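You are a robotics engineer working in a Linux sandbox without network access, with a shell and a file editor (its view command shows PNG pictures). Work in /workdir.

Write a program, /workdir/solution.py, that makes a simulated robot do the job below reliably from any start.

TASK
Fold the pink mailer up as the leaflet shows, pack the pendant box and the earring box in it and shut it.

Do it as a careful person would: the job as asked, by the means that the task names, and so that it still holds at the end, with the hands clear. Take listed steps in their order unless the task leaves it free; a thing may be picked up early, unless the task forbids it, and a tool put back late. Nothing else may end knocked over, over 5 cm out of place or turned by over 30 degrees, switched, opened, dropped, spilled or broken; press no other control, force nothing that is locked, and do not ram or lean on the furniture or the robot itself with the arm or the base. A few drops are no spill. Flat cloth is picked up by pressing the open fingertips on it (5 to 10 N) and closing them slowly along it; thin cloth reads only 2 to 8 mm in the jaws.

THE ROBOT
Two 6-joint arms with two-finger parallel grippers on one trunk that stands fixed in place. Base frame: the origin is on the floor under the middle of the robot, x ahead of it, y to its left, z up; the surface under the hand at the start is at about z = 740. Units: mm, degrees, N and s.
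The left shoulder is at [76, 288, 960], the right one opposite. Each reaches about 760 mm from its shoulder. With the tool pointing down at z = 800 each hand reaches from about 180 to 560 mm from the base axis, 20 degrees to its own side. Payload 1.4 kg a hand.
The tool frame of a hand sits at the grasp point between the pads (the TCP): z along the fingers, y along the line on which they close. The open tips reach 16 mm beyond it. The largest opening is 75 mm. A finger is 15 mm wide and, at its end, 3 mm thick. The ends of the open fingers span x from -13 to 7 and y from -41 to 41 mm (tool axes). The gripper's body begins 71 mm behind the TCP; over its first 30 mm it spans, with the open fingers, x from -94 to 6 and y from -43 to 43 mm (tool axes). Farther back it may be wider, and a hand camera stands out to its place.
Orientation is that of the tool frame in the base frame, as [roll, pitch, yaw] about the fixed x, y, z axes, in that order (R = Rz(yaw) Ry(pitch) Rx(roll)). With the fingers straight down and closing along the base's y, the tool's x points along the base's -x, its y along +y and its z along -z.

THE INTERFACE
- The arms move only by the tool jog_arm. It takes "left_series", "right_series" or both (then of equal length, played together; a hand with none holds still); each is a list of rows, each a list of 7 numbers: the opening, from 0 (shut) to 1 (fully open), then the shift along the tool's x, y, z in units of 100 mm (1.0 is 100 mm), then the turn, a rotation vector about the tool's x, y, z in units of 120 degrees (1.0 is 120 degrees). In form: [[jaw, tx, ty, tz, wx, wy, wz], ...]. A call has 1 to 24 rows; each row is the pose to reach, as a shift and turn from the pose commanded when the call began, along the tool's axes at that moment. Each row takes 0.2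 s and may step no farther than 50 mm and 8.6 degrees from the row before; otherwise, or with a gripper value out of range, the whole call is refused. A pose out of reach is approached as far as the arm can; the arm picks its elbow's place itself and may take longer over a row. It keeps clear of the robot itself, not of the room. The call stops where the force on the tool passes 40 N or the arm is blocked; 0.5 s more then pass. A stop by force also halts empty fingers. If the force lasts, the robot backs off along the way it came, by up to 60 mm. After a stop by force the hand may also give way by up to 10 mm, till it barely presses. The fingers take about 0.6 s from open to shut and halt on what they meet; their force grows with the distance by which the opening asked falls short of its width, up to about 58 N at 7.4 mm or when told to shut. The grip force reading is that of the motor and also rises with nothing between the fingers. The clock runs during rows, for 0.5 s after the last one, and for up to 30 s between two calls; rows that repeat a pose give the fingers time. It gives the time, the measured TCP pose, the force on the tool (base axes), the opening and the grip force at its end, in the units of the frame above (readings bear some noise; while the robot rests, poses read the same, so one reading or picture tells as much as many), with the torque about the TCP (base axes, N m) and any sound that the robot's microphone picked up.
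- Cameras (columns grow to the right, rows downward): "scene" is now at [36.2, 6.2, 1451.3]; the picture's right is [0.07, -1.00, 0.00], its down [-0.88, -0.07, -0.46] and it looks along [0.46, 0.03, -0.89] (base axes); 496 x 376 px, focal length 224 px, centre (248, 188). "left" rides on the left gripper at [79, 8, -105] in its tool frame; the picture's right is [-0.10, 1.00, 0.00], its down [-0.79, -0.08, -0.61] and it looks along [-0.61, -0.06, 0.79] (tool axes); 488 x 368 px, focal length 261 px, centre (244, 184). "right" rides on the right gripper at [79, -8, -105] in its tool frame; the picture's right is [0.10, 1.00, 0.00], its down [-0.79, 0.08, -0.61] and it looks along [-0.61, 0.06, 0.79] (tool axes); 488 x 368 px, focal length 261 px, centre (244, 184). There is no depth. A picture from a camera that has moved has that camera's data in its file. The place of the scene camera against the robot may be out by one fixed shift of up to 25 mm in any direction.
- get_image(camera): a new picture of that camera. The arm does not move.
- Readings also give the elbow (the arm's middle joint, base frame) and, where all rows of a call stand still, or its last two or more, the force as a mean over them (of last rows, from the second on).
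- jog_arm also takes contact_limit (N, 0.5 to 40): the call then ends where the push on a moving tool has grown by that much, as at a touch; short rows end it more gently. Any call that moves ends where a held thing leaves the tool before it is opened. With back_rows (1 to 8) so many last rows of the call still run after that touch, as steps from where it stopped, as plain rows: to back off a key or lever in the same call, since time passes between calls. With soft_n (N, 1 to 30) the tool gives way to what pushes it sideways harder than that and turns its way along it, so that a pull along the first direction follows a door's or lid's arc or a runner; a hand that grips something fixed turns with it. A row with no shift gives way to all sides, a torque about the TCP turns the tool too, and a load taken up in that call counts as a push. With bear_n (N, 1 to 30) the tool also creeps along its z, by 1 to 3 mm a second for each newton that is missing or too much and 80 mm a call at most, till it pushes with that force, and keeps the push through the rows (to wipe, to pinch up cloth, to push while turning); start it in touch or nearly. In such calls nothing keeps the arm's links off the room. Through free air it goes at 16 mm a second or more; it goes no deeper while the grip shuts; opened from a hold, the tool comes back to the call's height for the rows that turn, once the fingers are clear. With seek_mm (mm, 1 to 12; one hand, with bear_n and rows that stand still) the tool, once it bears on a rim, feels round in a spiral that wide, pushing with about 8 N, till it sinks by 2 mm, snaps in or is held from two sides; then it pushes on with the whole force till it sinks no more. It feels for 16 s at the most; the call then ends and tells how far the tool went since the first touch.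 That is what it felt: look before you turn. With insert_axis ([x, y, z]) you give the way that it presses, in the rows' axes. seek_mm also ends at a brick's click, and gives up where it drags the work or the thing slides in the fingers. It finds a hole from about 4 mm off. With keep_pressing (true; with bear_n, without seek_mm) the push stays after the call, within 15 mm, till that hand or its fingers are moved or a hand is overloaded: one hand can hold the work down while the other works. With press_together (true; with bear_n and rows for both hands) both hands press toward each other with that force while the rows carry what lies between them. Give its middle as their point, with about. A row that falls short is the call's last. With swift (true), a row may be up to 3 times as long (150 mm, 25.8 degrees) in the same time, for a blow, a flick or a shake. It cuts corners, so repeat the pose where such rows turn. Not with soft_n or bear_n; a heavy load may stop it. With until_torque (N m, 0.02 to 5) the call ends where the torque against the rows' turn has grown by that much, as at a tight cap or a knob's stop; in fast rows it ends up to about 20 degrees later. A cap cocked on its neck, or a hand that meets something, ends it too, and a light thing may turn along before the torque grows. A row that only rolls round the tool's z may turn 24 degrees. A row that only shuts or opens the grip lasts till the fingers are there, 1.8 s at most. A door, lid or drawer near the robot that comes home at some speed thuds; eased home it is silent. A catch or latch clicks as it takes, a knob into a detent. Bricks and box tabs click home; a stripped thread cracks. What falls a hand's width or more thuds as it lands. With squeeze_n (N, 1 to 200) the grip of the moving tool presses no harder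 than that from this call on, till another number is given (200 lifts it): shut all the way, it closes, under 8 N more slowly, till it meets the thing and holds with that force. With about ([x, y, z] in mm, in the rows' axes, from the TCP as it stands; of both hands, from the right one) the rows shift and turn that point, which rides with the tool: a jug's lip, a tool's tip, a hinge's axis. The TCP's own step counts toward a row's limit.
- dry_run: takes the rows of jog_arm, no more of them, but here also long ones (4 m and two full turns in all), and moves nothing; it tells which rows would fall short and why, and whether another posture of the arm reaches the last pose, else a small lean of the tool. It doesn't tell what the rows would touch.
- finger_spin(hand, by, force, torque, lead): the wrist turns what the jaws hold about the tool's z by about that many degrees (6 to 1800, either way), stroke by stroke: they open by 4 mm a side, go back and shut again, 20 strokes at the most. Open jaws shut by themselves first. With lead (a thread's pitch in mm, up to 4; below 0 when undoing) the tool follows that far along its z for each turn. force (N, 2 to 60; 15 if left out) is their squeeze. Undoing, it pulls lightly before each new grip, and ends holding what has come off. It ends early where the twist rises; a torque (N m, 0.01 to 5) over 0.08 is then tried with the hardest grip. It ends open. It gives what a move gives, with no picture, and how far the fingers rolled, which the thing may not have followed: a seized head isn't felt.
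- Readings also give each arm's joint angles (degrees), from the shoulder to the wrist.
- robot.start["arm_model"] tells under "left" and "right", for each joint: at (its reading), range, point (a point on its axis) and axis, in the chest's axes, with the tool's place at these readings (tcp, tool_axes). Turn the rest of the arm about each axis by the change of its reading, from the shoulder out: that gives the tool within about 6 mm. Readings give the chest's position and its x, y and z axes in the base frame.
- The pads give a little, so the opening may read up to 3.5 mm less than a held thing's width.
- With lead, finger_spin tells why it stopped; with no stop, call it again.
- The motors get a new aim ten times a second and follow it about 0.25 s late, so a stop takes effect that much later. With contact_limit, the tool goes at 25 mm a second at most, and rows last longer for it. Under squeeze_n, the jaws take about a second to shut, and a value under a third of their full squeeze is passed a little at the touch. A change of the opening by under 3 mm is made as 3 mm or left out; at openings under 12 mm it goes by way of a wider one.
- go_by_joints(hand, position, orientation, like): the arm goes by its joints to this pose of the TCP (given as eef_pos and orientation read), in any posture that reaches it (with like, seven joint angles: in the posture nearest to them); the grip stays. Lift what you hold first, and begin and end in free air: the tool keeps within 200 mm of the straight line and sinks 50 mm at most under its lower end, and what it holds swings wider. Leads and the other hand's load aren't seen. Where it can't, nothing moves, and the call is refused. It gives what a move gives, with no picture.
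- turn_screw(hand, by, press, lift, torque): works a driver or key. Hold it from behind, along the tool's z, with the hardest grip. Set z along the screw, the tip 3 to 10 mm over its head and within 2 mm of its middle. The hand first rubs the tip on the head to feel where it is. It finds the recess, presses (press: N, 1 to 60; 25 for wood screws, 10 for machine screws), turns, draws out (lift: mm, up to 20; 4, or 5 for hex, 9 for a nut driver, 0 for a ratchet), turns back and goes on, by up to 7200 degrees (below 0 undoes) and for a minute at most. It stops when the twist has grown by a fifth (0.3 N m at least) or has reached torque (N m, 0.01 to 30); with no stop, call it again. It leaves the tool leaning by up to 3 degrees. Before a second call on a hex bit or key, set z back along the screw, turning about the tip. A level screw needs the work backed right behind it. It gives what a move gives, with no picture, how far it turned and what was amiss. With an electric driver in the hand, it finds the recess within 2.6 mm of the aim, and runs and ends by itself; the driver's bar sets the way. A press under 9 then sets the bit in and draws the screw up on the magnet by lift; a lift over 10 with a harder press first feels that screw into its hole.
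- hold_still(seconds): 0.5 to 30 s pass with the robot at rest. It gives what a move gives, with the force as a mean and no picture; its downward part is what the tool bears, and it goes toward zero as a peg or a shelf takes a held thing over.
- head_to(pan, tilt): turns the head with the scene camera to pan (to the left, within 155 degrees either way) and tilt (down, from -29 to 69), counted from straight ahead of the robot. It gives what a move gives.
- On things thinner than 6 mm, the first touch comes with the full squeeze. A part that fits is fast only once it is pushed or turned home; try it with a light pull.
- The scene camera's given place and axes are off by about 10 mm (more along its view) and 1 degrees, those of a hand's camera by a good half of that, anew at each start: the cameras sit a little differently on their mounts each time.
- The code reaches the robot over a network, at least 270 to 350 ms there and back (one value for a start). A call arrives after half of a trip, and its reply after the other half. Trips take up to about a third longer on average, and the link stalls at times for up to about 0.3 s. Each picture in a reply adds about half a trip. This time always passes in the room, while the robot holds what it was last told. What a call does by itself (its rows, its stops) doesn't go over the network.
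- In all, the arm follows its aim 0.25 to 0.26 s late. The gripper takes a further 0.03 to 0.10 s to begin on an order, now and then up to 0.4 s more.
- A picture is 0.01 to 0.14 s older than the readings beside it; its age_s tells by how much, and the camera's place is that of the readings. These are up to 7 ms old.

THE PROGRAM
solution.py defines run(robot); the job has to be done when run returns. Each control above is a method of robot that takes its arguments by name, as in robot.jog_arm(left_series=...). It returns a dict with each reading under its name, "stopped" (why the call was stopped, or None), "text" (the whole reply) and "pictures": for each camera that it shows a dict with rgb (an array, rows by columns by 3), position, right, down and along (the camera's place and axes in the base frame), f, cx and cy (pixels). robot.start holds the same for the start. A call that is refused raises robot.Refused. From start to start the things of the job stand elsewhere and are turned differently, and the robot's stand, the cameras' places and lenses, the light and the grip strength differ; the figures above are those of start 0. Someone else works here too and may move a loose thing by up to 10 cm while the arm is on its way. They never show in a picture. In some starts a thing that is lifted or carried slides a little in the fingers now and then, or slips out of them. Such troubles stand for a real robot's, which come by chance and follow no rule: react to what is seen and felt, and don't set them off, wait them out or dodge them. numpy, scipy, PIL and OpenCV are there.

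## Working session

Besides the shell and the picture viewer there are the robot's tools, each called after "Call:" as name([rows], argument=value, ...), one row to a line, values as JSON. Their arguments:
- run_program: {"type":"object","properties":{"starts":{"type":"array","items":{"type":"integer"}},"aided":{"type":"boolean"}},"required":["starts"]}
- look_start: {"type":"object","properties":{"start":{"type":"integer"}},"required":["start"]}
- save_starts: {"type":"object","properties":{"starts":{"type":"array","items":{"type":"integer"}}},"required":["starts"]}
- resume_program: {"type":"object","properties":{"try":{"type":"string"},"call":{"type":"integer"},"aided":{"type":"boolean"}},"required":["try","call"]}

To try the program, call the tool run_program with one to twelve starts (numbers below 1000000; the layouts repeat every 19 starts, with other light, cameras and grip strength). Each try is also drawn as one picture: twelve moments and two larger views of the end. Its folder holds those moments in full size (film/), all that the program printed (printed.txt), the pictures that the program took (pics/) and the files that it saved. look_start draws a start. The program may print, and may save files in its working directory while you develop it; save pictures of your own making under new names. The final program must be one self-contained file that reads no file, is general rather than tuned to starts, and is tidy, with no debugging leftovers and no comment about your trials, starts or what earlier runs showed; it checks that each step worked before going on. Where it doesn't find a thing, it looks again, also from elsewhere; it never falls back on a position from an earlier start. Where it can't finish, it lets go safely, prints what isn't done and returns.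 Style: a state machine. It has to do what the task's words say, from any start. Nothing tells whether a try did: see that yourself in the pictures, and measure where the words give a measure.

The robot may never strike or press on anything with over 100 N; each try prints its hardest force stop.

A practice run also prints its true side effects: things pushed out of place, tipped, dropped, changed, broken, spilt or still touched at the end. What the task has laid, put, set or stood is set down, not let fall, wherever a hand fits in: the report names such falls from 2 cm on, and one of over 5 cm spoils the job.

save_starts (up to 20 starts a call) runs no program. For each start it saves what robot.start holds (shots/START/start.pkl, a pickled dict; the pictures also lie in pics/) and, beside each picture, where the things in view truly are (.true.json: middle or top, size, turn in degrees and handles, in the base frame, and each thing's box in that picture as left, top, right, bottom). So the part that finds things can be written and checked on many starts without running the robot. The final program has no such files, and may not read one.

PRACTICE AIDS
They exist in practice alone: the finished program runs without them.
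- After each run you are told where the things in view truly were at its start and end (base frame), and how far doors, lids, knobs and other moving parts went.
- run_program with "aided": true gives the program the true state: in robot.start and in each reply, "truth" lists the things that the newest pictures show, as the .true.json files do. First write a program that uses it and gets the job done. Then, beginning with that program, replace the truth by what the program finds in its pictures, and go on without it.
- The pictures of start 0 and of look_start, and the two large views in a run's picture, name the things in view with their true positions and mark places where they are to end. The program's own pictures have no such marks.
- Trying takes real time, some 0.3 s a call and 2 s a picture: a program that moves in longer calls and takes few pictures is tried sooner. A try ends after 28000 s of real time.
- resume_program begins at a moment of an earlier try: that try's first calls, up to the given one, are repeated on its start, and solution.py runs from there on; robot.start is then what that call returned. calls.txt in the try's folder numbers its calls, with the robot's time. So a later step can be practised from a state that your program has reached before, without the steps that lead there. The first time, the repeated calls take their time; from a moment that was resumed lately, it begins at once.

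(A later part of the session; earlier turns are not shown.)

```bash
cd /workdir; cat src/d_sight.py
```

```text
# ---------------------------------------------------------------- pictures

WOOD = np.array([.19, 0, -.30])    # log of the table's red and blue against its green, in neutral light
NAMES = list(PANELS)
MAP_CORNER = np.array([-120, -225])


def panel_map():
    """A raster of the flat blank, a cell a millimetre, that holds each panel's number."""
    cells = np.full((450, 405), -1, np.int16)
    for k, panel in enumerate(PANELS.values()):
        cv2.fillPoly(cells, [np.round((panel.outline - MAP_CORNER) * 8).astype(np.int32)], k, shift=3)
    return cells


def rim_samples():
    """Points along every panel's rim: panel number, place, outward normal, and whether the card is cut there."""
    samples = []
    for k, (name, panel) in enumerate(PANELS.items()):
        hinges = [p for n, p in PANELS.items() if p.parent == name or n == name != "base"]
        for a, b in zip(vec(*panel.outline.T, 0), np.roll(vec(*panel.outline.T, 0), -1, 0)):
            ends, normal = line(a, b, 4), np.cross(b - a, EZ) / norm(b - a)
            samples += [(k, p, normal, all(abs((p - h.hinge) @ h.outward) > .1 for h in hinges))
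                        for p in (ends[1:] + ends[:-1]) / 2]
    return map(np.array, zip(*samples))


def riders(name):
    """The panels that move when a crease folds."""
    return [name] + [rider for child in PANELS if PANELS[child].parent == name for rider in riders(child)]


PANEL_MAP = panel_map()
RIM_PANEL, RIM_POINT, RIM_NORMAL, RIM_CUT = rim_samples()
RIDES = {name: np.isin(NAMES, riders(name)) for name in PANELS}


def hits(poses, eye, targets):
    """For each panel and target, the share of the way from the eye at which the line of sight meets it (or inf)."""
    axes, shifts = poses
    start, ways = np.einsum("pi,pij->pj", eye - shifts, axes)[:, None], (targets - eye) @ axes
    share = (CARD / 2 - start[..., 2]) / np.where(ways[..., 2] == 0, 1e-9, ways[..., 2])
    cell = np.clip(start[..., :2] + share[..., None] * ways[..., :2] - MAP_CORNER + .5, 0, [404, 449]).astype(int)
    met = (PANEL_MAP[cell[..., 1], cell[..., 0]] == np.arange(len(axes))[:, None]) & (share > 0)
    return np.where(met, share, np.inf)


def disc(size):
    return cv2.getStructuringElement(cv2.MORPH_ELLIPSE, (size, size))


def colour_cast(picture):
    """A camera's colour cast, from the wood of the table."""
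    soft = cv2.GaussianBlur(picture["rgb"].astype(np.float32), (0, 0), 1.5) + 2
    tint, cast = np.log(soft / soft[..., 1:2]) - WOOD, np.zeros(3)
    for within in (.2, .12):
        wood = (np.abs(tint - cast).max(2) < within) & (soft[..., 0] > 70)
        cast = np.median(tint[wood], axis=0) if wood.mean() > .03 else cast
    return cast


class Camera:
    """A pinhole camera, and the parts of the robot that block its sight."""

    def __init__(self, picture, place, axes, blockers=()):
        self.size, self.focal = np.array(picture["rgb"].shape[1::-1]), picture["f"]
        self.centre = np.array([picture["cx"], picture["cy"]]) - .5
        self.place, self.axes = place, axes
        self.robot = self.blocked = np.zeros(self.size[::-1], np.uint8)
        for part in blockers:
            pixels, depth = self.project(part[:, :3])
            radius = self.focal * part[:, 3] / np.maximum(depth, 1) + 2
            ring = pixels[:, None] + radius[:, None, None] * heading(np.arange(0, 360, 45))[:, :2]
            if (depth > 25).sum() > 1:
                cv2.fillConvexPoly(self.robot, cv2.convexHull(ring[depth > 25].reshape(-1, 2).astype(np.int32)), 1)

    def project(self, points):
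        local = (points - self.place) @ self.axes
        return self.centre + self.focal * local[..., :2] / np.maximum(local[..., 2:], 1), local[..., 2]

    def sample(self, image, pixels, outside=0):
        pixels = np.float32(pixels)
        flat = pixels.reshape(-1, 1, 2) if pixels.ndim < 3 else pixels
        if not pixels.size:
            return np.zeros(pixels.shape[:-1])
        return cv2.remap(image, flat, None, cv2.INTER_LINEAR, borderValue=outside).reshape(pixels.shape[:-1])

    def edges(self, mailer, panels=RIDES["base"]):
        """The rim points that the camera should see, on the face of each panel that is turned to it."""
        poses, chosen = mailer.poses(), np.flatnonzero(panels[RIM_PANEL])
        axes, shifts = (values[RIM_PANEL[chosen]] for values in poses)
        points = shifts + np.einsum("nij,nj->ni", axes, RIM_POINT[chosen])
        facing = dot(self.place - points, axes[..., 2]) > CARD / 2
        points = points + CARD * facing[:, None] * axes[..., 2]
        outward = np.einsum("nij,nj->ni", axes, RIM_NORMAL[chosen])
        pixels, depth = self.project(points)
        along = self.project(points + np.cross(outward, axes[..., 2]))[0] - pixels
        across = along[:, ::-1] * [1, -1] / (norm(along)[:, None] + 1e-9)
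        breadth = dot(self.project(points + outward)[0] - pixels, across)
        e = Edges(RIM_PANEL[chosen], RIM_CUT[chosen], points, pixels, across * np.sign(breadth)[:, None],
                  depth / self.focal, 4 * norm(along) * depth / self.focal)
        e = e[(depth > 30) & (self.sample(self.blocked, pixels, 1) == 0) & (e.length > .8)]
        beyond = e.points + (e.normals @ self.axes[:, :2].T) * np.maximum(3.5, 1.5 * e.scale)[:, None]
        own, reach = np.arange(len(NAMES))[:, None] == e.panel, norm(e.points - self.place)
        cover, backing = (reach * (np.where(own, np.inf, hits(poses, self.place, p)).min(0) - 1) for p in (e.points, beyond))
        e.free = np.isinf(backing)
        return e[(cover > -2.5) & (e.free | e.cut & (backing > 8))]

    def slopes(self, mailer, e):
        """How far (mm) each edge point moves across the picture with the mailer's pose and folds, and with the camera's."""
        points, axes = zip((mailer.origin, EZ), *(mailer.hinge(name) for name in CREASES))
        twists = np.r_[np.eye(6)[:2], np.radians(np.c_[np.cross(points, axes), axes])]
        moved = np.array([RIDES[name] for name in ["base"] * 3 + CREASES]).T[e.panel]
        pull = np.c_[e.normals, -dot(e.normals, e.pixels - self.centre) / self.focal] @ self.axes.T
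        return (np.c_[pull, np.cross(e.points, pull)] @ twists.T * moved,
                -np.c_[pull, np.radians(np.cross(e.points - self.place, pull))])


@dataclass
class Edges:
    panel: np.ndarray
    cut: np.ndarray
    points: np.ndarray
    pixels: np.ndarray
    normals: np.ndarray      # in the picture, away from the panel
    scale: np.ndarray        # mm per pixel
    length: np.ndarray       # mm across the line of sight that a point stands for
    free: np.ndarray = None  # no other card lies behind it

    @property
    def noise(self):
        return np.hypot(.5 * self.scale, np.where(self.free, .5, 1.5))

    def __getitem__(self, chosen):
        return Edges(*(None if values is None else values[chosen] for values in vars(self).values()))


class View(Camera):
    """A picture sorted by colour. `doubt` is how far its camera may be from its place, in mm and degrees."""

    def __init__(self, picture, place, axes, blockers, doubt, cast):
        super().__init__(picture, place, axes, blockers)
        self.given, self.doubt = (place, axes), np.repeat(doubt, 3)
        raw = picture["rgb"].astype(np.float32)
        soft = cv2.GaussianBlur(raw, (0, 0), .9)
        raw, soft = (np.float32(image * np.exp(-cast)) for image in (raw, soft))
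        red, _, blue = np.log((soft + 6) / (soft[..., 1:2] + 6)).transpose(2, 0, 1)
        self.bright, self.yellow = soft.max(2), red - blue
        self.purple = (blue > red + .1) & (red > .2) & (self.bright > 30)
        self.card = (red + blue > .17) & (red > .17) & (blue > -.22) & ~self.purple & (self.bright > 22)
        self.wood = (self.yellow > .3) & (blue < -.15) & ~self.card & (self.bright > 30)
        self.pale = (self.bright > 65) & ~(self.card | self.wood | self.purple)
        black = cv2.morphologyEx(np.uint8(~(self.card | self.wood | self.pale)), cv2.MORPH_OPEN, disc(7))
        self.blocked = self.robot | cv2.dilate(black, disc(5))
        self.evidence = np.float32(1.0 * self.card - (self.wood | self.pale)) * (1 - self.blocked)
        self.pink, self.shade = raw @ np.float32([1, -2, 1]), np.log(raw.mean(2) + 15)

    def responses(self, e, offsets):
        """How much the picture looks like the card's edge at these offsets (pixels) across each rim point."""
        strips = e.pixels[:, None] + e.normals[:, None] * offsets[:, None]
        sides = np.roll(e.normals, 1, 1)[:, None] * [1.2, -1.2]
        pink, shade = (sum(self.sample(image, strips + k * sides) for k in (-1, 0, 1)) / 3
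                       for image in (self.pink, self.shade))
        fall, step = (-2 * gaussian_filter1d(values, 1.8, axis=1, order=1) for values in (pink, shade))
        inside = self.sample(self.evidence, strips - 2 * e.normals[:, None]) > 0
        outside = self.sample(self.evidence, strips + 2.5 * e.normals[:, None]) < .5
        clear = self.sample(self.blocked, strips + 1.5 * e.normals[:, None], 1) == 0
        fall = fall / (np.maximum(pink.max(1, keepdims=True), 0) + 25)
        return clear * np.where(e.free[:, None], 5 * fall * (inside & outside), np.hypot(4 * fall, 9 * step))

    def offsets(self, e, reach):
        """For each rim point, how far off (pixels) the picture's edge lies, and whether one lies within `reach` mm."""
        within = np.clip(reach / e.scale, 1.6, 45)[:, None]
        steps = spread(0, np.ceil(within.max(initial=1)) + 2, .5)
        strength = self.responses(e, steps)
        before, peak, after = strength[:, :-2], strength[:, 1:-1], strength[:, 2:]
        merit = np.minimum(peak, .7 + .3 * peak) * (1 - .6 * np.abs(steps[1:-1]) / within)
        merit *= (peak > .35) & (peak >= before) & (peak > after) & (np.abs(steps[1:-1]) <= within)
        best = np.arange(len(merit)), merit.argmax(1)
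        bend = np.minimum(before[best] - 2 * peak[best] + after[best], -1e-6)
        return steps[1:-1][best[1]] + .25 * np.clip((before[best] - after[best]) / bend, -1, 1), merit[best] > 0

    def silhouette(self, mailer):
        mask, (axes, shifts) = np.zeros(self.size[::-1], np.uint8), mailer.poses()
        for k, panel in enumerate(PANELS.values()):
            pixels, depth = self.project(shifts[k] + panel.rim @ axes[k].T)
            if (depth > 15).sum() > 2:
                cv2.fillPoly(mask, [np.int32(4 * pixels[depth > 15])], 1, shift=2)
        return mask

    def scale_at(self, point):
        return norm(point - self.place) / self.focal

    def merit(self, mailer, name):
        """How well the picture bears out this state of a crease, in mm of matching edge."""
        e = self.edges(mailer, RIDES[name])
        found = np.minimum(self.responses(e, np.arange(-4, 4.1, .5))[:, 5:-5].max(1), 1)
        area = cv2.sumElems(self.evidence * self.silhouette(mailer))[0] * self.scale_at(mailer.origin) ** 2
        return np.sum((found - .45) * e.length) + area / 12

    def misfit(self, mailer):
        """The share of the mailer's picture that the model gets wrong, and that picture's area in mm²."""
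        mask, scale = self.silhouette(mailer), self.scale_at(mailer.origin)
        rim = disc(int(3 / scale) * 2 + 3)
        wrong = (cv2.erode(mask, rim) > 0) & (self.evidence < 0) & self.wood
        _, blobs = cv2.connectedComponents(np.uint8(self.evidence > 0))
        missed = np.isin(blobs, np.unique(blobs[mask > 0])) & (blobs > 0) & (cv2.dilate(mask, rim) == 0)
        seen = np.sum((mask > 0) & (self.evidence != 0)) + missed.sum()
        return (wrong.sum() + missed.sum()) / (seen + 1), seen * scale ** 2

    def hunt(self, cues, pose, reach, swing, step=9.0):
        """The best score and pose (x, y, yaw) of a thing, for cues of (points on it, image that scores them)."""
        size, scale = max(norm(points[:, :2]).max() for points, _ in cues), self.scale_at(vec(*pose[:2], TABLE))
        for step in (step, step / 3, step / 9):
            blurred = [(points, cv2.GaussianBlur(image, (0, 0), max(1, max(3, step / 2) / scale))) for points, image in cues]
            places = vec(*np.meshgrid(spread(pose[0], reach, step), spread(pose[1], reach, step)), TABLE).reshape(-1, 1, 3)
            twist, tried = np.degrees(1.5 * step / size), []
            for yaw in spread(pose[2], swing, twist):
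                scores = sum(self.sample(image, self.project(places + points @ turn(yaw * EZ).T)[0]).mean(1)
                             for points, image in blurred)
                tried.append((scores.max(), *places[scores.argmax(), 0, :2], yaw))
            (score, *pose), reach, swing = max(tried), 1.3 * step, 1.3 * twist
        return score, *pose


# ---------------------------------------------------------------- fitting the mailer to pictures

def sweep(mailer, views, name, low, high):
    """The mailer with one crease at the angle that the views bear out best. A wall's top rolls with its inner wall."""
    creases = [name] + [PANELS[name].parent] * name.endswith("inner wall")
    pace = np.clip(170 / norm(mailer.outline(riders(name))[:, :3] - mailer.hinge(name)[0]).max(), 1.5, 3) / len(creases)

    def merit(angle):
        trial = mailer.folded(dict.fromkeys(creases, angle))
        return sum(view.merit(trial, creases[-1]) for view in views) - .15 * abs(angle - mailer.folds[name])

    return mailer.folded(dict.fromkeys(creases, max(np.arange(low, high + pace, pace), key=merit)))


def doubts(doubt):
    return np.array([doubt.get(key, 1e-3) for key in ("place", "place", "yaw", *CREASES)])


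def refine(mailer, views, doubt, reaches=(6, 4, 2.5, 2)):
    """Fits the mailer's pose, its folds and the cameras' poses to the edges in the views.

    `doubt` tells how far "place", "yaw" and each crease may be off. Gives the mailer and the covariance of the fit.
    """
    sigma, count = np.concatenate([doubts(doubt)] + [view.doubt for view in views]), 3 + len(CREASES)
    change = np.zeros(len(sigma))
    for view in views:
        view.place, view.axes = view.given
    for reach in reaches:
        rows, misses, noise = [], [], []
        for k, view in enumerate(views):
            e = view.edges(mailer)
            offsets, found = view.offsets(e, reach)
            e = e[found]
            by_mailer, by_camera = view.slopes(mailer, e)
            rows.append(np.c_[by_mailer, np.kron(np.eye(len(views))[k], by_camera)])
            misses.append(offsets[found] * e.scale)
            noise.append(e.noise)
        rows, misses, noise = map(np.concatenate, (rows, misses, noise))
        step, slack = np.zeros(len(sigma)), np.hypot(noise, reach / 5)
        for loose in (4, 2, 1, 1, 1):
            weights = 1 / (1 + ((misses - rows @ step) / (loose * slack)) ** 2) / (2.5 * slack) ** 2
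            covariance = np.linalg.inv(rows.T * weights @ rows + np.diag(sigma ** -2.0))
            step = covariance @ (rows.T * weights @ misses - change / sigma ** 2)
        change += step
        mailer = Mailer(*(step[:3] + [mailer.x, mailer.y, mailer.yaw]),
                        {name: mailer.folds[name] + fold for name, fold in zip(CREASES, step[3:])})
        for view, twist in zip(views, step[count:].reshape(-1, 6)):
            view.place, view.axes = view.place + twist[:3], turn(twist[3:]) @ view.axes
    return mailer, covariance


def find_mailer(view, mailer, reach, swing):
    """The pose within `reach` mm and `swing` degrees in which the mailer covers the most pink, and that share."""
    points = mailer.local(mailer.outline()[:, :3])
    score, *pose = view.hunt([(points[::len(points) // 300], view.evidence)], (mailer.x, mailer.y, mailer.yaw), reach, swing)
    return Mailer(*pose, mailer.folds), score


# ---------------------------------------------------------------- the other things on the table

LEAFLET_WIDTH, LEAFLET_HEIGHT, LEAFLET_LEAN = 425.0, 303.0, 30.0
SIZES = {"board": (110, 210, 8), "pendant box": (52, 76, 18), "earring box": (48, 48, 18)}


@dataclass
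class Block:
    """The board or a box, lying `floor` mm above the table."""
    name: str
    x: float
    y: float
    yaw: float
    floor: float

    @property
    def centre(self):
        return vec(self.x, self.y, TABLE + self.floor + SIZES[self.name][2] / 2)

    def face(self, margin, step):
        """Points on its middle plane, in its own frame, out to `margin` beyond its sides."""
        width, length, height = np.add(SIZES[self.name], (2 * margin, 2 * margin, 0))
        return sheet(vec(-width / 2, -length / 2, self.floor + height / 2), width * EX, length * EY, step)

    def outline(self):
        radius = SIZES[self.name][2] / 2
        return balls(Mailer(self.x, self.y, self.yaw).world(self.face(-.7 * radius, 12)), radius)

    def bears(self, point, margin=0):
        return (np.abs(Mailer(self.x, self.y, self.yaw).local(point)[:2]) < np.divide(SIZES[self.name][:2], 2) + margin).all()


def find_block(view, block, reach):
    """The block within `reach` mm of where it is thought to be, and how well it stands out (up to 2)."""
    brown = np.clip((view.yellow - .68) / .12, -1, 1) * view.wood + view.purple + .5 * view.pale - view.card
    colour = {"board": brown, "pendant box": 2 * view.purple - 1, "earring box": 2 * view.pale - 1}[block.name]
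    colour, step = np.float32(colour * (view.robot == 0)), min(SIZES[block.name][:2]) / 6
    ring = block.face(8, step)
    ring = ring[(np.abs(ring[:, :2]) > np.divide(SIZES[block.name][:2], 2) + 7).any(1)]
    score, x, y, yaw = view.hunt([(block.face(-4, step), colour), (ring, -colour)], (block.x, block.y, block.yaw), reach, 90)
    return replace(block, x=x, y=y, yaw=yaw), score


def find_leaflet(view, mailer):
    """Balls that outline the leaning leaflet, and how well it stands out (up to about 2)."""
    blank = cv2.dilate(view.silhouette(mailer), disc(7)) > 0
    paper = np.float32(np.where(blank, -1, 1.0 * view.pale + 2.0 * view.card - view.wood))
    table = np.float32(np.where(blank, 1, 1.0 * view.wood - view.pale))
    half, up = LEAFLET_WIDTH / 2, LEAFLET_HEIGHT * vec(sin(LEAFLET_LEAN), 0, cos(LEAFLET_LEAN))
    face = sheet(vec(0, 10 - half, 0) + .03 * up, (2 * half - 20) * EY, .6 * up, 30)
    around = np.concatenate([line((-12, -half, 0), (-12, half, 0), 20)]
                            + [line((-12, s * (half + 15), 0), (50, s * (half + 30), 0), 8) for s in (1, -1)])
    score, *pose = view.hunt([(face, paper), (around, table)], (720, 150, 0), 400, 45, 16)
    return balls(Mailer(*pose).world(sheet(vec(10, -half, 0), 2 * half * EY, up, 25)), 12), score


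def find_front_edge(view):
    """How far ahead of the robot the table begins."""
    ahead, across = np.arange(120.0, 460, 2), np.arange(-100.0, 400, 10)
    top = view.sample(np.float32(view.wood | view.card), view.project(vec(*np.meshgrid(ahead, across), TABLE))[0])
    return ahead[np.cumsum(top.mean(0) - .5).argmin()] + 6
```

```bash
cd /workdir; cat src/e_motion.py src/f_watch.py
```

```text
# ---------------------------------------------------------------- moving the arms

ROBOT_BODY = np.r_[balls(sheet(vec(100, -430, 880), 62 * EX, 860 * EY, 25), 14),
                   balls(sheet(vec(150, -430, 780), 70 * EZ, 860 * EY, 25), 23)]
MOST_ROWS = 24
FULL_SQUEEZE = 200
MOST_LEAD = 100.0    # a command farther ahead of the hand counts as blocked
PARK = {hand: (vec(300, 400 * s, 960), tool(180 + 15 * s)) for hand, s in SIDE.items()}


@dataclass
class Aim:
    """A pose for a hand, in the mailer's frame."""
    place: np.ndarray          # where the working point is to be
    axes: np.ndarray
    jaw: float = 0.0           # opening in mm
    force: tuple = (0, 0, 0)   # what the working point is to push with
    point: tuple = (0, 0, 0)   # the working point, from midway between the tips, in the tool's axes
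    folds: dict = field(default_factory=dict)  # the creases that stand otherwise by then

    def moved(self, shift, **changes):
        return replace(self, place=np.add(self.place, shift), **changes)

    def pushing(self, force):
        return replace(self, force=force)

    def slack(self):
        return replace(self, force=(0, 0, 0))

    def drawn_back(self, distance, **changes):
        return self.moved(-distance * self.axes[:, 2], **changes)

    def tip(self, mailer):
        return mailer.world(self.place - self.axes @ self.point), mailer.axes @ self.axes


class Motion:
    """Moves the soft arms: each command leads its target by the friction and the load to be expected."""

    def __init__(self, robot):
        self.robot = robot
        self.arms = {hand: Arm(hand, robot.start) for hand in SIDE}
        self.mailer = None
        self.things = {}  # balls that outline the other things on the table

    # -- commands

    def jog(self, series, **options):
        """Plays (joint command, opening) rows of equal number for one hand or both."""
        rows, last = {hand: [] for hand in series}, {hand: self.arms[hand].command for hand in series}
        for step in zip(*series.values()):
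            ends = [Chain(hand, [last[hand], q]) for hand, (q, _) in zip(series, step)]
            parts = 1 + int(max(max(norm(c.tcp[1] - c.tcp[0]) / 45, norm(rotvec(c.axes[0].T @ c.axes[1])) / 8)
                                for c in ends))
            for hand, (q, jaw) in zip(series, step):
                rows[hand] += [(between, jaw) for between in np.linspace(last[hand], q, parts + 1)[1:]]
                last[hand] = q
        arguments = {}
        for hand in rows:
            arm, (commands, jaws) = self.arms[hand], zip(*rows[hand][:MOST_ROWS])
            start, chain = Chain(hand, arm.command), Chain(hand, commands)
            arguments[hand + "_series"] = np.c_[np.clip(np.array(jaws) / OPEN, 0, 1), (chain.tcp - start.tcp) @ start.axes / 100,
                                                rotvec(start.axes.T @ chain.axes) / 120].tolist()
            arm.command, arm.jaw = commands[-1], jaws[-1]
        reply, done = self.robot.jog_arm(**arguments, **options), MOST_ROWS
        for arm in self.arms.values():
            arm.read(reply)
        slip = re.search(r"row (\d+).*left the tool", reply["stopped"] or "")
        if slip:
            done = int(slip[1])
            for hand in rows:
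                self.arms[hand].command = self.arms[hand].q
                rows[hand] += rows[hand][-1:]
        elif reply["stopped"] or "short" in reply["text"]:
            for hand in rows:
                self.arms[hand].halt()
            raise Trouble(f"an arm stopped: {reply['stopped'] or 'it fell short of its aim'}")
        if len(rows[hand]) > done:
            self.jog({hand: rest[done:] for hand, rest in rows.items()}, **options)

    def lead(self, hand, targets, jaws, pushes):
        arm, rows = self.arms[hand], []
        if (joint_margin(np.array(targets)) < np.minimum(1, joint_margin(arm.target) - .5)).any():
            raise Trouble(f"the {hand} hand cannot reach its aim")
        for q, jaw, push in zip(targets, jaws, pushes):
            arm.drift = np.clip(arm.drift + (q - arm.target) / .1, -1, 1)
            arm.target, arm.push = q, push
            rows.append((q + PLAY * arm.drift + arm.trim + push * (1 / STIFFNESS + FLEX), jaw))
        return rows

    def move(self, step=12, least=1, **aims):
        """Takes one hand or both through their aims in straight lines, `step` mm a row."""
        series = {hand: [] for hand in aims}
        for ends in zip(*aims.values()):
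            legs = [(self.arms[hand].tip(self.arms[hand].target), aim.tip(self.mailer))
                    for hand, aim in zip(aims, ends)]
            count = max(least, *(int(max(norm(b[0] - a[0]), 3 * norm(rotvec(a[1].T @ b[1]))) / step) + 1
                                 for a, b in legs))
            share = np.linspace(0, 1, count + 1)[1:, None]
            for hand, aim, (a, b) in zip(aims, ends, legs):
                arm = self.arms[hand]
                targets = arm.posture(a[0] + share * (b[0] - a[0]), a[1] @ turn(share * rotvec(a[1].T @ b[1])))
                chain = Chain(hand, targets[-1])
                push = chain.torques(chain.tcp + chain.axes @ (TIP + aim.point), self.mailer.axes @ aim.force)
                push /= max(1, norm(Chain(hand, targets[-1] + push * (1 / STIFFNESS + FLEX)).tcp - chain.tcp) / MOST_LEAD)
                series[hand] += self.lead(hand, targets, arm.jaw + share[:, 0] * (aim.jaw - arm.jaw),
                                          arm.push + share * (push - arm.push))
                arm.jaw = aim.jaw
        self.jog(series)

    def grip(self, hand, jaw, squeeze=FULL_SQUEEZE):
        self.arms[hand].squeeze = squeeze
        self.jog({hand: [(self.arms[hand].command, jaw)]}, squeeze_n=squeeze)
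        return self.arms[hand].opening

    def settle(self, hand, within=1.2):
        """In free air, trims away what friction has left between the target and the readings."""
        arm = self.arms[hand]
        for _ in range(4):
            if norm(arm.tip()[0] - arm.tip(arm.target)[0]) < within:
                return
            miss = arm.target - arm.q
            off = np.abs(miss) > .08
            arm.drift = np.where(off, np.clip(arm.drift + 1.2 * np.sign(miss), -1, 1), arm.drift)
            arm.trim = np.clip(arm.trim + .7 * miss * off, -1.2, 1.2)
            self.jog({hand: self.lead(hand, [arm.target], [arm.jaw], [arm.push])})

    def where(self, hand, point=(0, 0, 0)):
        """Where a working point of the hand has got to, in the mailer's frame."""
        tip, axes = self.arms[hand].tip(self.arms[hand].strained())
        return self.mailer.local(tip + axes @ point)

    def now(self, hand):
        """The aim at which the hand stays as it is, without pushing."""
        tip, axes = self.arms[hand].tip(self.arms[hand].target)
        return Aim(self.mailer.local(tip), self.mailer.axes.T @ axes, self.arms[hand].jaw)

    def drive(self, hand, aims, most=4.0, within=3.0):
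        """Goes through aims against a load, pushing up to `most` N harder wherever the hand lags. Gives the last lag."""
        arm, extra, lag = self.arms[hand], 0.0, 0.0
        for aim in aims:
            way = np.array(aim.force) / max(norm(aim.force), 1e-6)
            for _ in range(3):
                self.move(step=7, least=2, **{hand: [replace(aim, force=aim.force + extra * way)]})
                lag, spent = (aim.place - self.where(hand, aim.point)) @ way, extra >= most
                chain = Chain(hand, arm.q)
                levers = chain.torques(chain.tcp + chain.axes @ TIP, self.mailer.axes @ way)
                give = levers ** 2 @ np.radians(1000 / STIFFNESS + 1000 * FLEX)
                extra = np.clip(extra + .8 * lag / (give + .5), -norm(aim.force) / 2, most)
                if lag < within or spent:
                    break
        return lag

    # -- free moves

    def posture(self, hand, aim):
        return self.arms[hand].posture(*aim.tip(self.mailer))

    def obstacles(self, hand):
        other = self.arms[OTHER[hand]]
        around = [ROBOT_BODY, other.outline(other.q, other.jaw) + [0, 0, 0, 15], *self.things.values()]
        return np.concatenate(around + ([self.mailer.outline()] if self.mailer else []))

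    def room(self, hand, postures, jaw, obstacles):
        arm = self.arms[hand]
        room = [*arm.clearance(postures, jaw, obstacles), *arm.headroom(postures, jaw)]
        if arm.load:
            room.append((norm(obstacles[:, :3] - arm.tip(postures)[0][:, None]) - obstacles[:, 3]).min(1) - arm.load)
        return np.min(room, axis=0)

    def route(self, hand, goal, jaw):
        """Postures between which the arm can go straight by its joints without touching anything."""
        arm, obstacles = self.arms[hand], self.obstacles(hand)
        ends = np.array([arm.target, goal])
        at_ends, tips = self.room(hand, ends, jaw, obstacles), arm.tip(ends)[0]
        chance, margin = np.random.default_rng(0), min(1, joint_margin(ends[0]) - .1)

        def spare(postures):
            needed = np.minimum(18, (at_ends[:, None] - 2 + .15 * norm(arm.tip(postures)[0] - tips[:, None])).min(0))
            return np.minimum(self.room(hand, postures, jaw, obstacles) - needed, joint_margin(postures) - margin)

        def free(a, b):
            postures = np.linspace(a, b, int(np.abs(b - a).max() / 2) + 4)
            return all((spare(postures[k::4]) >= 0).all() for k in (2, 0, 1))

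        def ways_out(q):
            tip, axes = arm.tip(q)
            shifts = [-b * axes[:, 2] + u * EZ for b, u in ((70, 0), (0, 60), (50, 70), (0, 140), (130, 40))]
            return [[q]] + [[q, p] for p in arm.posture(tip + np.array(shifts), axes) if free(q, p)]

        def grown(tree):
            way = tree[chance.integers(len(tree))]
            tip, axes = arm.tip(way[-1])
            postures = arm.posture(tip + chance.normal(size=(12, 3)) * 45 + 20 * EZ,
                                   turn(chance.normal(size=(12, 3)) * 10) @ axes)
            best = postures[spare(postures).argmax()]
            return [way + [best]] if free(way[-1], best) else []

        outs, ins, park = ways_out(ends[0]), ways_out(goal), arm.posture(*PARK[hand])
        tried = set()
        for _ in range(250):
            for (i, out), (k, into) in itertools.product(enumerate(outs), enumerate(ins)):
                if (i, k) not in tried and (max(i, k) < 6 or i == len(outs) - 1 and k < 4 or k == len(ins) - 1 and i < 4):
                    tried.add((i, k))
                    if free(out[-1], into[-1]):
                        return out[1:] + into[::-1]
            homeward = [next((way for way in tree[:-4:-1] + tree[:6] if free(way[-1], park)), None) for tree in (outs, ins)]
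            if all(homeward):
                return homeward[0][1:] + [park] + homeward[1][::-1]
            outs, ins = (tree + ([] if way else grown(tree)) for tree, way in zip((outs, ins), homeward))
        raise Trouble(f"the {hand} hand finds no free way")

    def swing(self, hand, goal, jaw):
        """Takes an arm through free air to a posture."""
        arm = self.arms[hand]
        if joint_margin(goal) < 1:
            raise Trouble(f"the {hand} hand cannot reach its aim")
        targets, last = [], arm.target
        for q in self.route(hand, goal, max(jaw, arm.jaw)):
            share = np.linspace(0, 1, int(np.abs(q - last).max() / 5) + 3)[1:, None]
            targets += list(last + (q - last) * (share + share ** 2 * (3 - 2 * share)) / 2)
            last = q
        arm.trim = np.zeros(6)
        rows = self.lead(hand, targets, np.linspace(arm.jaw, jaw, len(targets)), np.zeros((len(targets), 6)))
        self.jog({hand: rows}, squeeze_n=arm.squeeze if arm.load else FULL_SQUEEZE)

    def travel(self, hand, aim):
        self.swing(hand, self.posture(hand, aim), aim.jaw)

    def park(self, hand):
        arm = self.arms[hand]
        if norm(arm.posture(*PARK[hand]) - arm.target) > 8:
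            self.swing(hand, arm.posture(*PARK[hand]), arm.jaw)


# ---------------------------------------------------------------- looking

LEANS = [(0, 0)] + list(itertools.product((12, 24, 36, 46, 55, 64), range(0, 360, 20)))
POSES = np.array([tool(camera, *lean) for camera in range(0, 360, 15) for lean in LEANS])
GAZE = vec(-sin(20), 0, cos(20))            # a hand's camera sees best along this way, past the fingertips
EFFORT = np.array([2, 1.5, 1.5, 1, 1, .6])  # how much a degree of each joint counts
HEAD_POSES = [(10, 62), (-25, 58), (40, 58), (10, 45)]
HAND_DOUBT, SCENE_DOUBT = (1, .25), (3, .2)  # of a calibrated camera's place, in mm and degrees
CALIBRATION_VIEWS = 11


def corner(axes, way):
    """The point of the shut fingertips that leads when they move that way."""
    lead = np.clip(np.einsum("...i,...ij->...j", way, axes) / .15, -1, 1)
    return vec(1.75 + 6.25 * lead[..., 0], 2 * lead[..., 1], 0)


class Watch(Motion):
    """Keeps the models of the cameras, the mailer and the other things true to the pictures."""

    def __init__(self, robot):
        super().__init__(robot)
        self.casts, self.blocks, self.front_edge = {}, {}, None
        self.scene_error = np.zeros(3), np.eye(3)
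        self.fixed = set()  # creases that are locked at a right angle

    def blockers(self, camera, q=None):
        """The parts of the robot that may block a camera's sight; of its own arm, the hand at the readings q."""
        parts = [part for arm in self.arms.values() if arm.hand != camera for part in arm.blockers(arm.q, arm.opening)]
        return parts + (self.arms[camera].blockers(q, self.arms[camera].opening)[:3] if camera in SIDE else [])

    def view(self, camera, doubt=None):
        picture = self.robot.get_image(camera=camera)["pictures"][camera]
        if camera not in self.casts:
            self.casts[camera] = colour_cast(picture)
        if camera in SIDE:
            arm = self.arms[camera]
            return View(picture, *arm.camera(arm.q), self.blockers(camera, arm.q), doubt or HAND_DOUBT, self.casts[camera])
        (place, axes), (shift, twist) = given_pose(picture), self.scene_error
        return View(picture, place + shift, axes @ twist, self.blockers(camera), doubt or SCENE_DOUBT, self.casts[camera])

    def viewpoints(self, hand, target, distances, poses):
        """Postures in free air in which the hand's camera faces a point from one of these distances."""
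        arm = self.arms[hand]
        postures = np.concatenate([arm.posture(target - poses @ (arm.mount[0] + distance * GAZE - TIP), poses)
                                   for distance in distances])
        postures = postures[joint_margin(postures) > 10]
        if len(postures):
            postures = postures[self.room(hand, postures, arm.jaw, self.obstacles(hand)[::2]) > 45]
        if not len(postures):
            raise Trouble(f"the {hand} hand finds no place to look from")
        return postures

    def camera_at(self, hand, q):
        return Camera(self.robot.start["pictures"][hand], *self.arms[hand].camera(q), self.blockers(hand, q))

    # -- the table

    def survey(self):
        """Finds the flat blank, the leaflet, the board, the boxes and the table's edge with the scene camera."""
        self.mailer = None
        for hand in SIDE:
            self.park(hand)
        for pan, tilt in HEAD_POSES:
            self.robot.head_to(pan=pan, tilt=tilt)
            view = self.view("scene", (.01, .01))
            mailer, score = find_mailer(view, Mailer(400, 100, 0), 280, 180)
            if score > .6:
                self.mailer, _ = refine(mailer, [view], {"place": 10, "yaw": 3}, (15, 8))
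                return self.note_things(view)
        raise Trouble("the mailer is nowhere in sight")

    def note_things(self, view):
        self.front_edge = find_front_edge(view)
        leaflet, score = find_leaflet(view, self.mailer)
        if score > 1:
            self.things["leaflet"] = leaflet
        for name in SIZES:
            block, score = find_block(view, Block(name, 400, -150, 0, 0 if name == "board" else SIZES["board"][2]), 330)
            if score > 1:
                self.note(block)

    def note(self, block):
        self.blocks[block.name], self.things[block.name] = block, block.outline()

    # -- the cameras' and arms' errors

    def calibrate(self):
        """Looks at the flat blank from many sides and touches it with either hand, and fits the arms' errors."""
        sightings, touches = ({hand: [] for hand in SIDE} for _ in range(2))
        before = self.view("scene")
        for hand, arm in self.arms.items():
            self.grip(hand, 0)
            postures = self.viewpoints(hand, self.mailer.world((50, 0, 0)), (210, 300), POSES[::5])
            apart = 1e4 - 1e3 * arm.frame(postures)[1][:, 2, 2] - norm(postures - arm.q)
            while len(sightings[hand]) < CALIBRATION_VIEWS and apart.max() > 0:
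                q = postures[apart.argmax()]
                if self.camera_at(hand, q).edges(self.mailer).length.sum() < 750:
                    apart[apart.argmax()] = 0
                    continue
                apart = np.minimum(apart, norm((postures - q) * EFFORT))
                self.swing(hand, q, 0)
                sightings[hand] += self.sight(hand)
                self.fit_errors(sightings, touches)
            if len(sightings[hand]) < CALIBRATION_VIEWS:
                raise Trouble(f"the {hand} hand has too few views of the blank")
            touches[hand] = [self.touch(hand, lean) for lean in (10, 45)]
            self.park(hand)
        view = self.view("scene", (20, 1))
        if self.fit_errors(sightings, touches) > 6 or np.mean(view.evidence * before.evidence < 0) > .01:
            raise Trouble("the views of the blank do not agree")
        refine(self.mailer, [view], {}, (45, 30, 20, 12, 8, 5, 4, 4))
        (shift, twist), (place, axes) = self.scene_error, view.given
        self.scene_error = shift + view.place - place, twist @ axes.T @ view.axes
        self.note_things(view)

    def sight(self, hand):
        """The readings, the camera's pose against the blank and that pose's weights, if the blank fits the picture."""
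        view = self.view(hand, (15, 3))
        _, covariance = refine(self.mailer, [view], {}, (45, 30, 20, 12, 8, 5, 3, 2, 2))
        whiten = np.linalg.inv(np.linalg.cholesky(covariance[-6:, -6:] + np.diag(np.repeat([.5, .12], 3) ** 2)))
        sighting = (self.arms[hand].q, self.mailer.local(view.place), self.mailer.axes.T @ view.axes,
                    whiten @ np.kron(np.eye(2), self.mailer.axes))
        return [sighting] if view.misfit(self.mailer)[0] < .01 else []

    def touch(self, hand, lean):
        """Touches the blank lightly. Gives the readings there, and the point of the tool that touched."""
        leans, places = (10, 25, 35, 45, 55), list(itertools.product((-40, 0, 40), range(-180, 181, 60)))
        aims = [Aim(vec(*place, CARD), axes, point=corner(axes, -EZ)) for place in places
                for axes in (self.mailer.axes.T @ tool(180, angle, 125 * SIDE[hand]) for angle in leans)]
        postures = np.array([self.posture(hand, aim) for aim in aims])
        room = np.minimum(3 * joint_margin(postures), self.arms[hand].clearance(postures, 0, ROBOT_BODY)[1])
        aim = aims[np.argmax(np.minimum(room, 50) - np.tile(np.abs(np.subtract(leans, lean)), len(places)) / 2)]
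        self.travel(hand, aim.moved(30 * EZ))
        self.move(step=5, least=3, **{hand: [aim.moved(3 * EZ), aim.moved(-3 * EZ, force=-2.5 * EZ)]})
        touched = self.arms[hand].strained(), TIP + aim.point
        self.move(**{hand: [aim.moved(35 * EZ)]})
        return touched

    def fit_errors(self, sightings, touches):
        """Fits both arms' errors and the blank's pose to the sightings and touches. Gives the worst miss, in sigmas."""
        pose = np.array([self.mailer.x, self.mailer.y, self.mailer.yaw])

        def misses(x):
            mailer, found = Mailer(*x[:3]), [(x[:3] - pose) / [40, 40, 4], x[3:] / np.tile(ERROR_SIZES, 2)]
            for arm, errors in zip(self.arms.values(), x[3:].reshape(2, -1)):
                if sightings[arm.hand]:
                    q, places, axes, whiten = map(np.array, zip(*sightings[arm.hand]))
                    place, turns = arm.camera(q, errors)
                    off = np.c_[places - mailer.local(place), rotvec(axes @ turns.transpose(0, 2, 1) @ mailer.axes)]
                    found.append(np.einsum("nij,nj->ni", whiten, off).ravel())
                if touches[arm.hand]:
                    q, points = map(np.array, zip(*touches[arm.hand]))
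                    tcp, axes = arm.frame(q, errors)
                    found.append((tcp[:, 2] + dot(axes[:, 2], points) - TABLE - CARD) / .4)
            return np.concatenate(found)

        fit = least_squares(misses, np.r_[pose, *(arm.errors for arm in self.arms.values())], loss="soft_l1", f_scale=2)
        self.mailer = Mailer(*fit.x[:3])
        for arm, errors in zip(self.arms.values(), fit.x[3:].reshape(2, -1)):
            arm.errors = errors
        return np.abs(fit.fun).max()

    # -- the mailer, as it is folded

    def relocate(self):
        """Looks for the mailer anew with the scene camera, if it is not where it is thought to be."""
        view = self.view("scene")
        share, _ = view.misfit(self.mailer)
        if share > .02:
            mailer, _ = refine(find_mailer(view, self.mailer, 140, 45)[0], [view], {"place": 10, "yaw": 3}, (12, 8, 5))
            if view.misfit(mailer)[0] < .7 * share:
                self.mailer = mailer

    def glance(self, hand):
        """Just before a touch, trims the mailer's pose to what the hand's camera sees."""
        view = self.view(hand)
        mailer, _ = refine(self.mailer, [view], {"place": 2.5, "yaw": .8})
        share, area = view.misfit(mailer)
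        if share * area > 500 and share > .05:
            raise Trouble("the mailer is not where it was")
        self.mailer = mailer

    def viewpoint(self, hand, creases, known):
        """A posture, near if possible, in which the hand's camera adds most to what is known of the pose and creases."""
        arm, count = self.arms[hand], 3 + len(CREASES)
        panels = [name for crease in creases for name in riders(crease)[:3]] or PANELS
        postures = self.viewpoints(hand, self.mailer.outline(panels)[:, :3].mean(0), (180, 280), POSES[::4])
        efforts = norm((postures - arm.q) * EFFORT)
        order = efforts.argsort()

        def cost(k):
            camera = self.camera_at(hand, postures[k])
            e = camera.edges(self.mailer)
            rows = np.c_[camera.slopes(self.mailer, e)] / (2.5 * e.noise[:, None])
            weights = rows.T @ rows + block_diag(np.linalg.inv(known), np.diag(np.repeat(HAND_DOUBT, 3) ** -2.0))
            return norm(vagueness(np.linalg.inv(weights)[:count, :count], creases)) + efforts[k] / 250

        return postures[min(order[np.unique(np.int32(np.linspace(0, 1, 70) ** 2 * (len(order) - 1)))], key=cost)]

    def look(self, hand, unsure):
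        """Finds the mailer's pose, and each unsure crease's angle within its range, from up to three viewpoints."""
        count, views = 3 + len(CREASES), []
        unsure = {name: unsure[name] for name in CREASES if name in unsure and not name.endswith("top")}
        doubt = {name: 2.5 for name, fold in self.mailer.folds.items()
                 if abs(fold) > 3 and name not in self.fixed and not name.endswith("top")}
        doubt.update(dict.fromkeys(unsure, 8), place=8, yaw=2.5)
        known = np.diag(doubts(doubt) ** 2)

        def fit(*reaches):
            mailer, covariance = refine(self.mailer, views, doubt, reaches)
            vague = [name for name, sigma in zip(CREASES, np.diag(covariance)[3:] ** .5) if sigma > 1.5 and name not in unsure]
            self.mailer = mailer.folded({name: self.mailer.folds[name] for name in vague})
            return covariance[:count, :count]

        while len(views) < 3 and vagueness(known, unsure).max() > 1:
            self.swing(hand, self.viewpoint(hand, unsure, known), self.arms[hand].jaw)
            views.append(self.view(hand))
            fit(16, 10, 6, 4)
            for name, limits in unsure.items():
                self.mailer = sweep(self.mailer, views, name, *limits)
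            known = fit(6, 4, 2.5, 2)
        if any(share > .04 and share * area > 500 for share, area in (view.misfit(self.mailer) for view in views)):
            raise Trouble("the mailer does not look as expected")


def vagueness(covariance, creases):
    """How unsure the mailer's pose and these creases are, against what will do."""
    sigma = np.diag(covariance) ** .5
    return np.r_[sigma[:3] / [1.6, 1.6, .7], [sigma[3 + CREASES.index(name)] / 1.8 for name in creases]]
```

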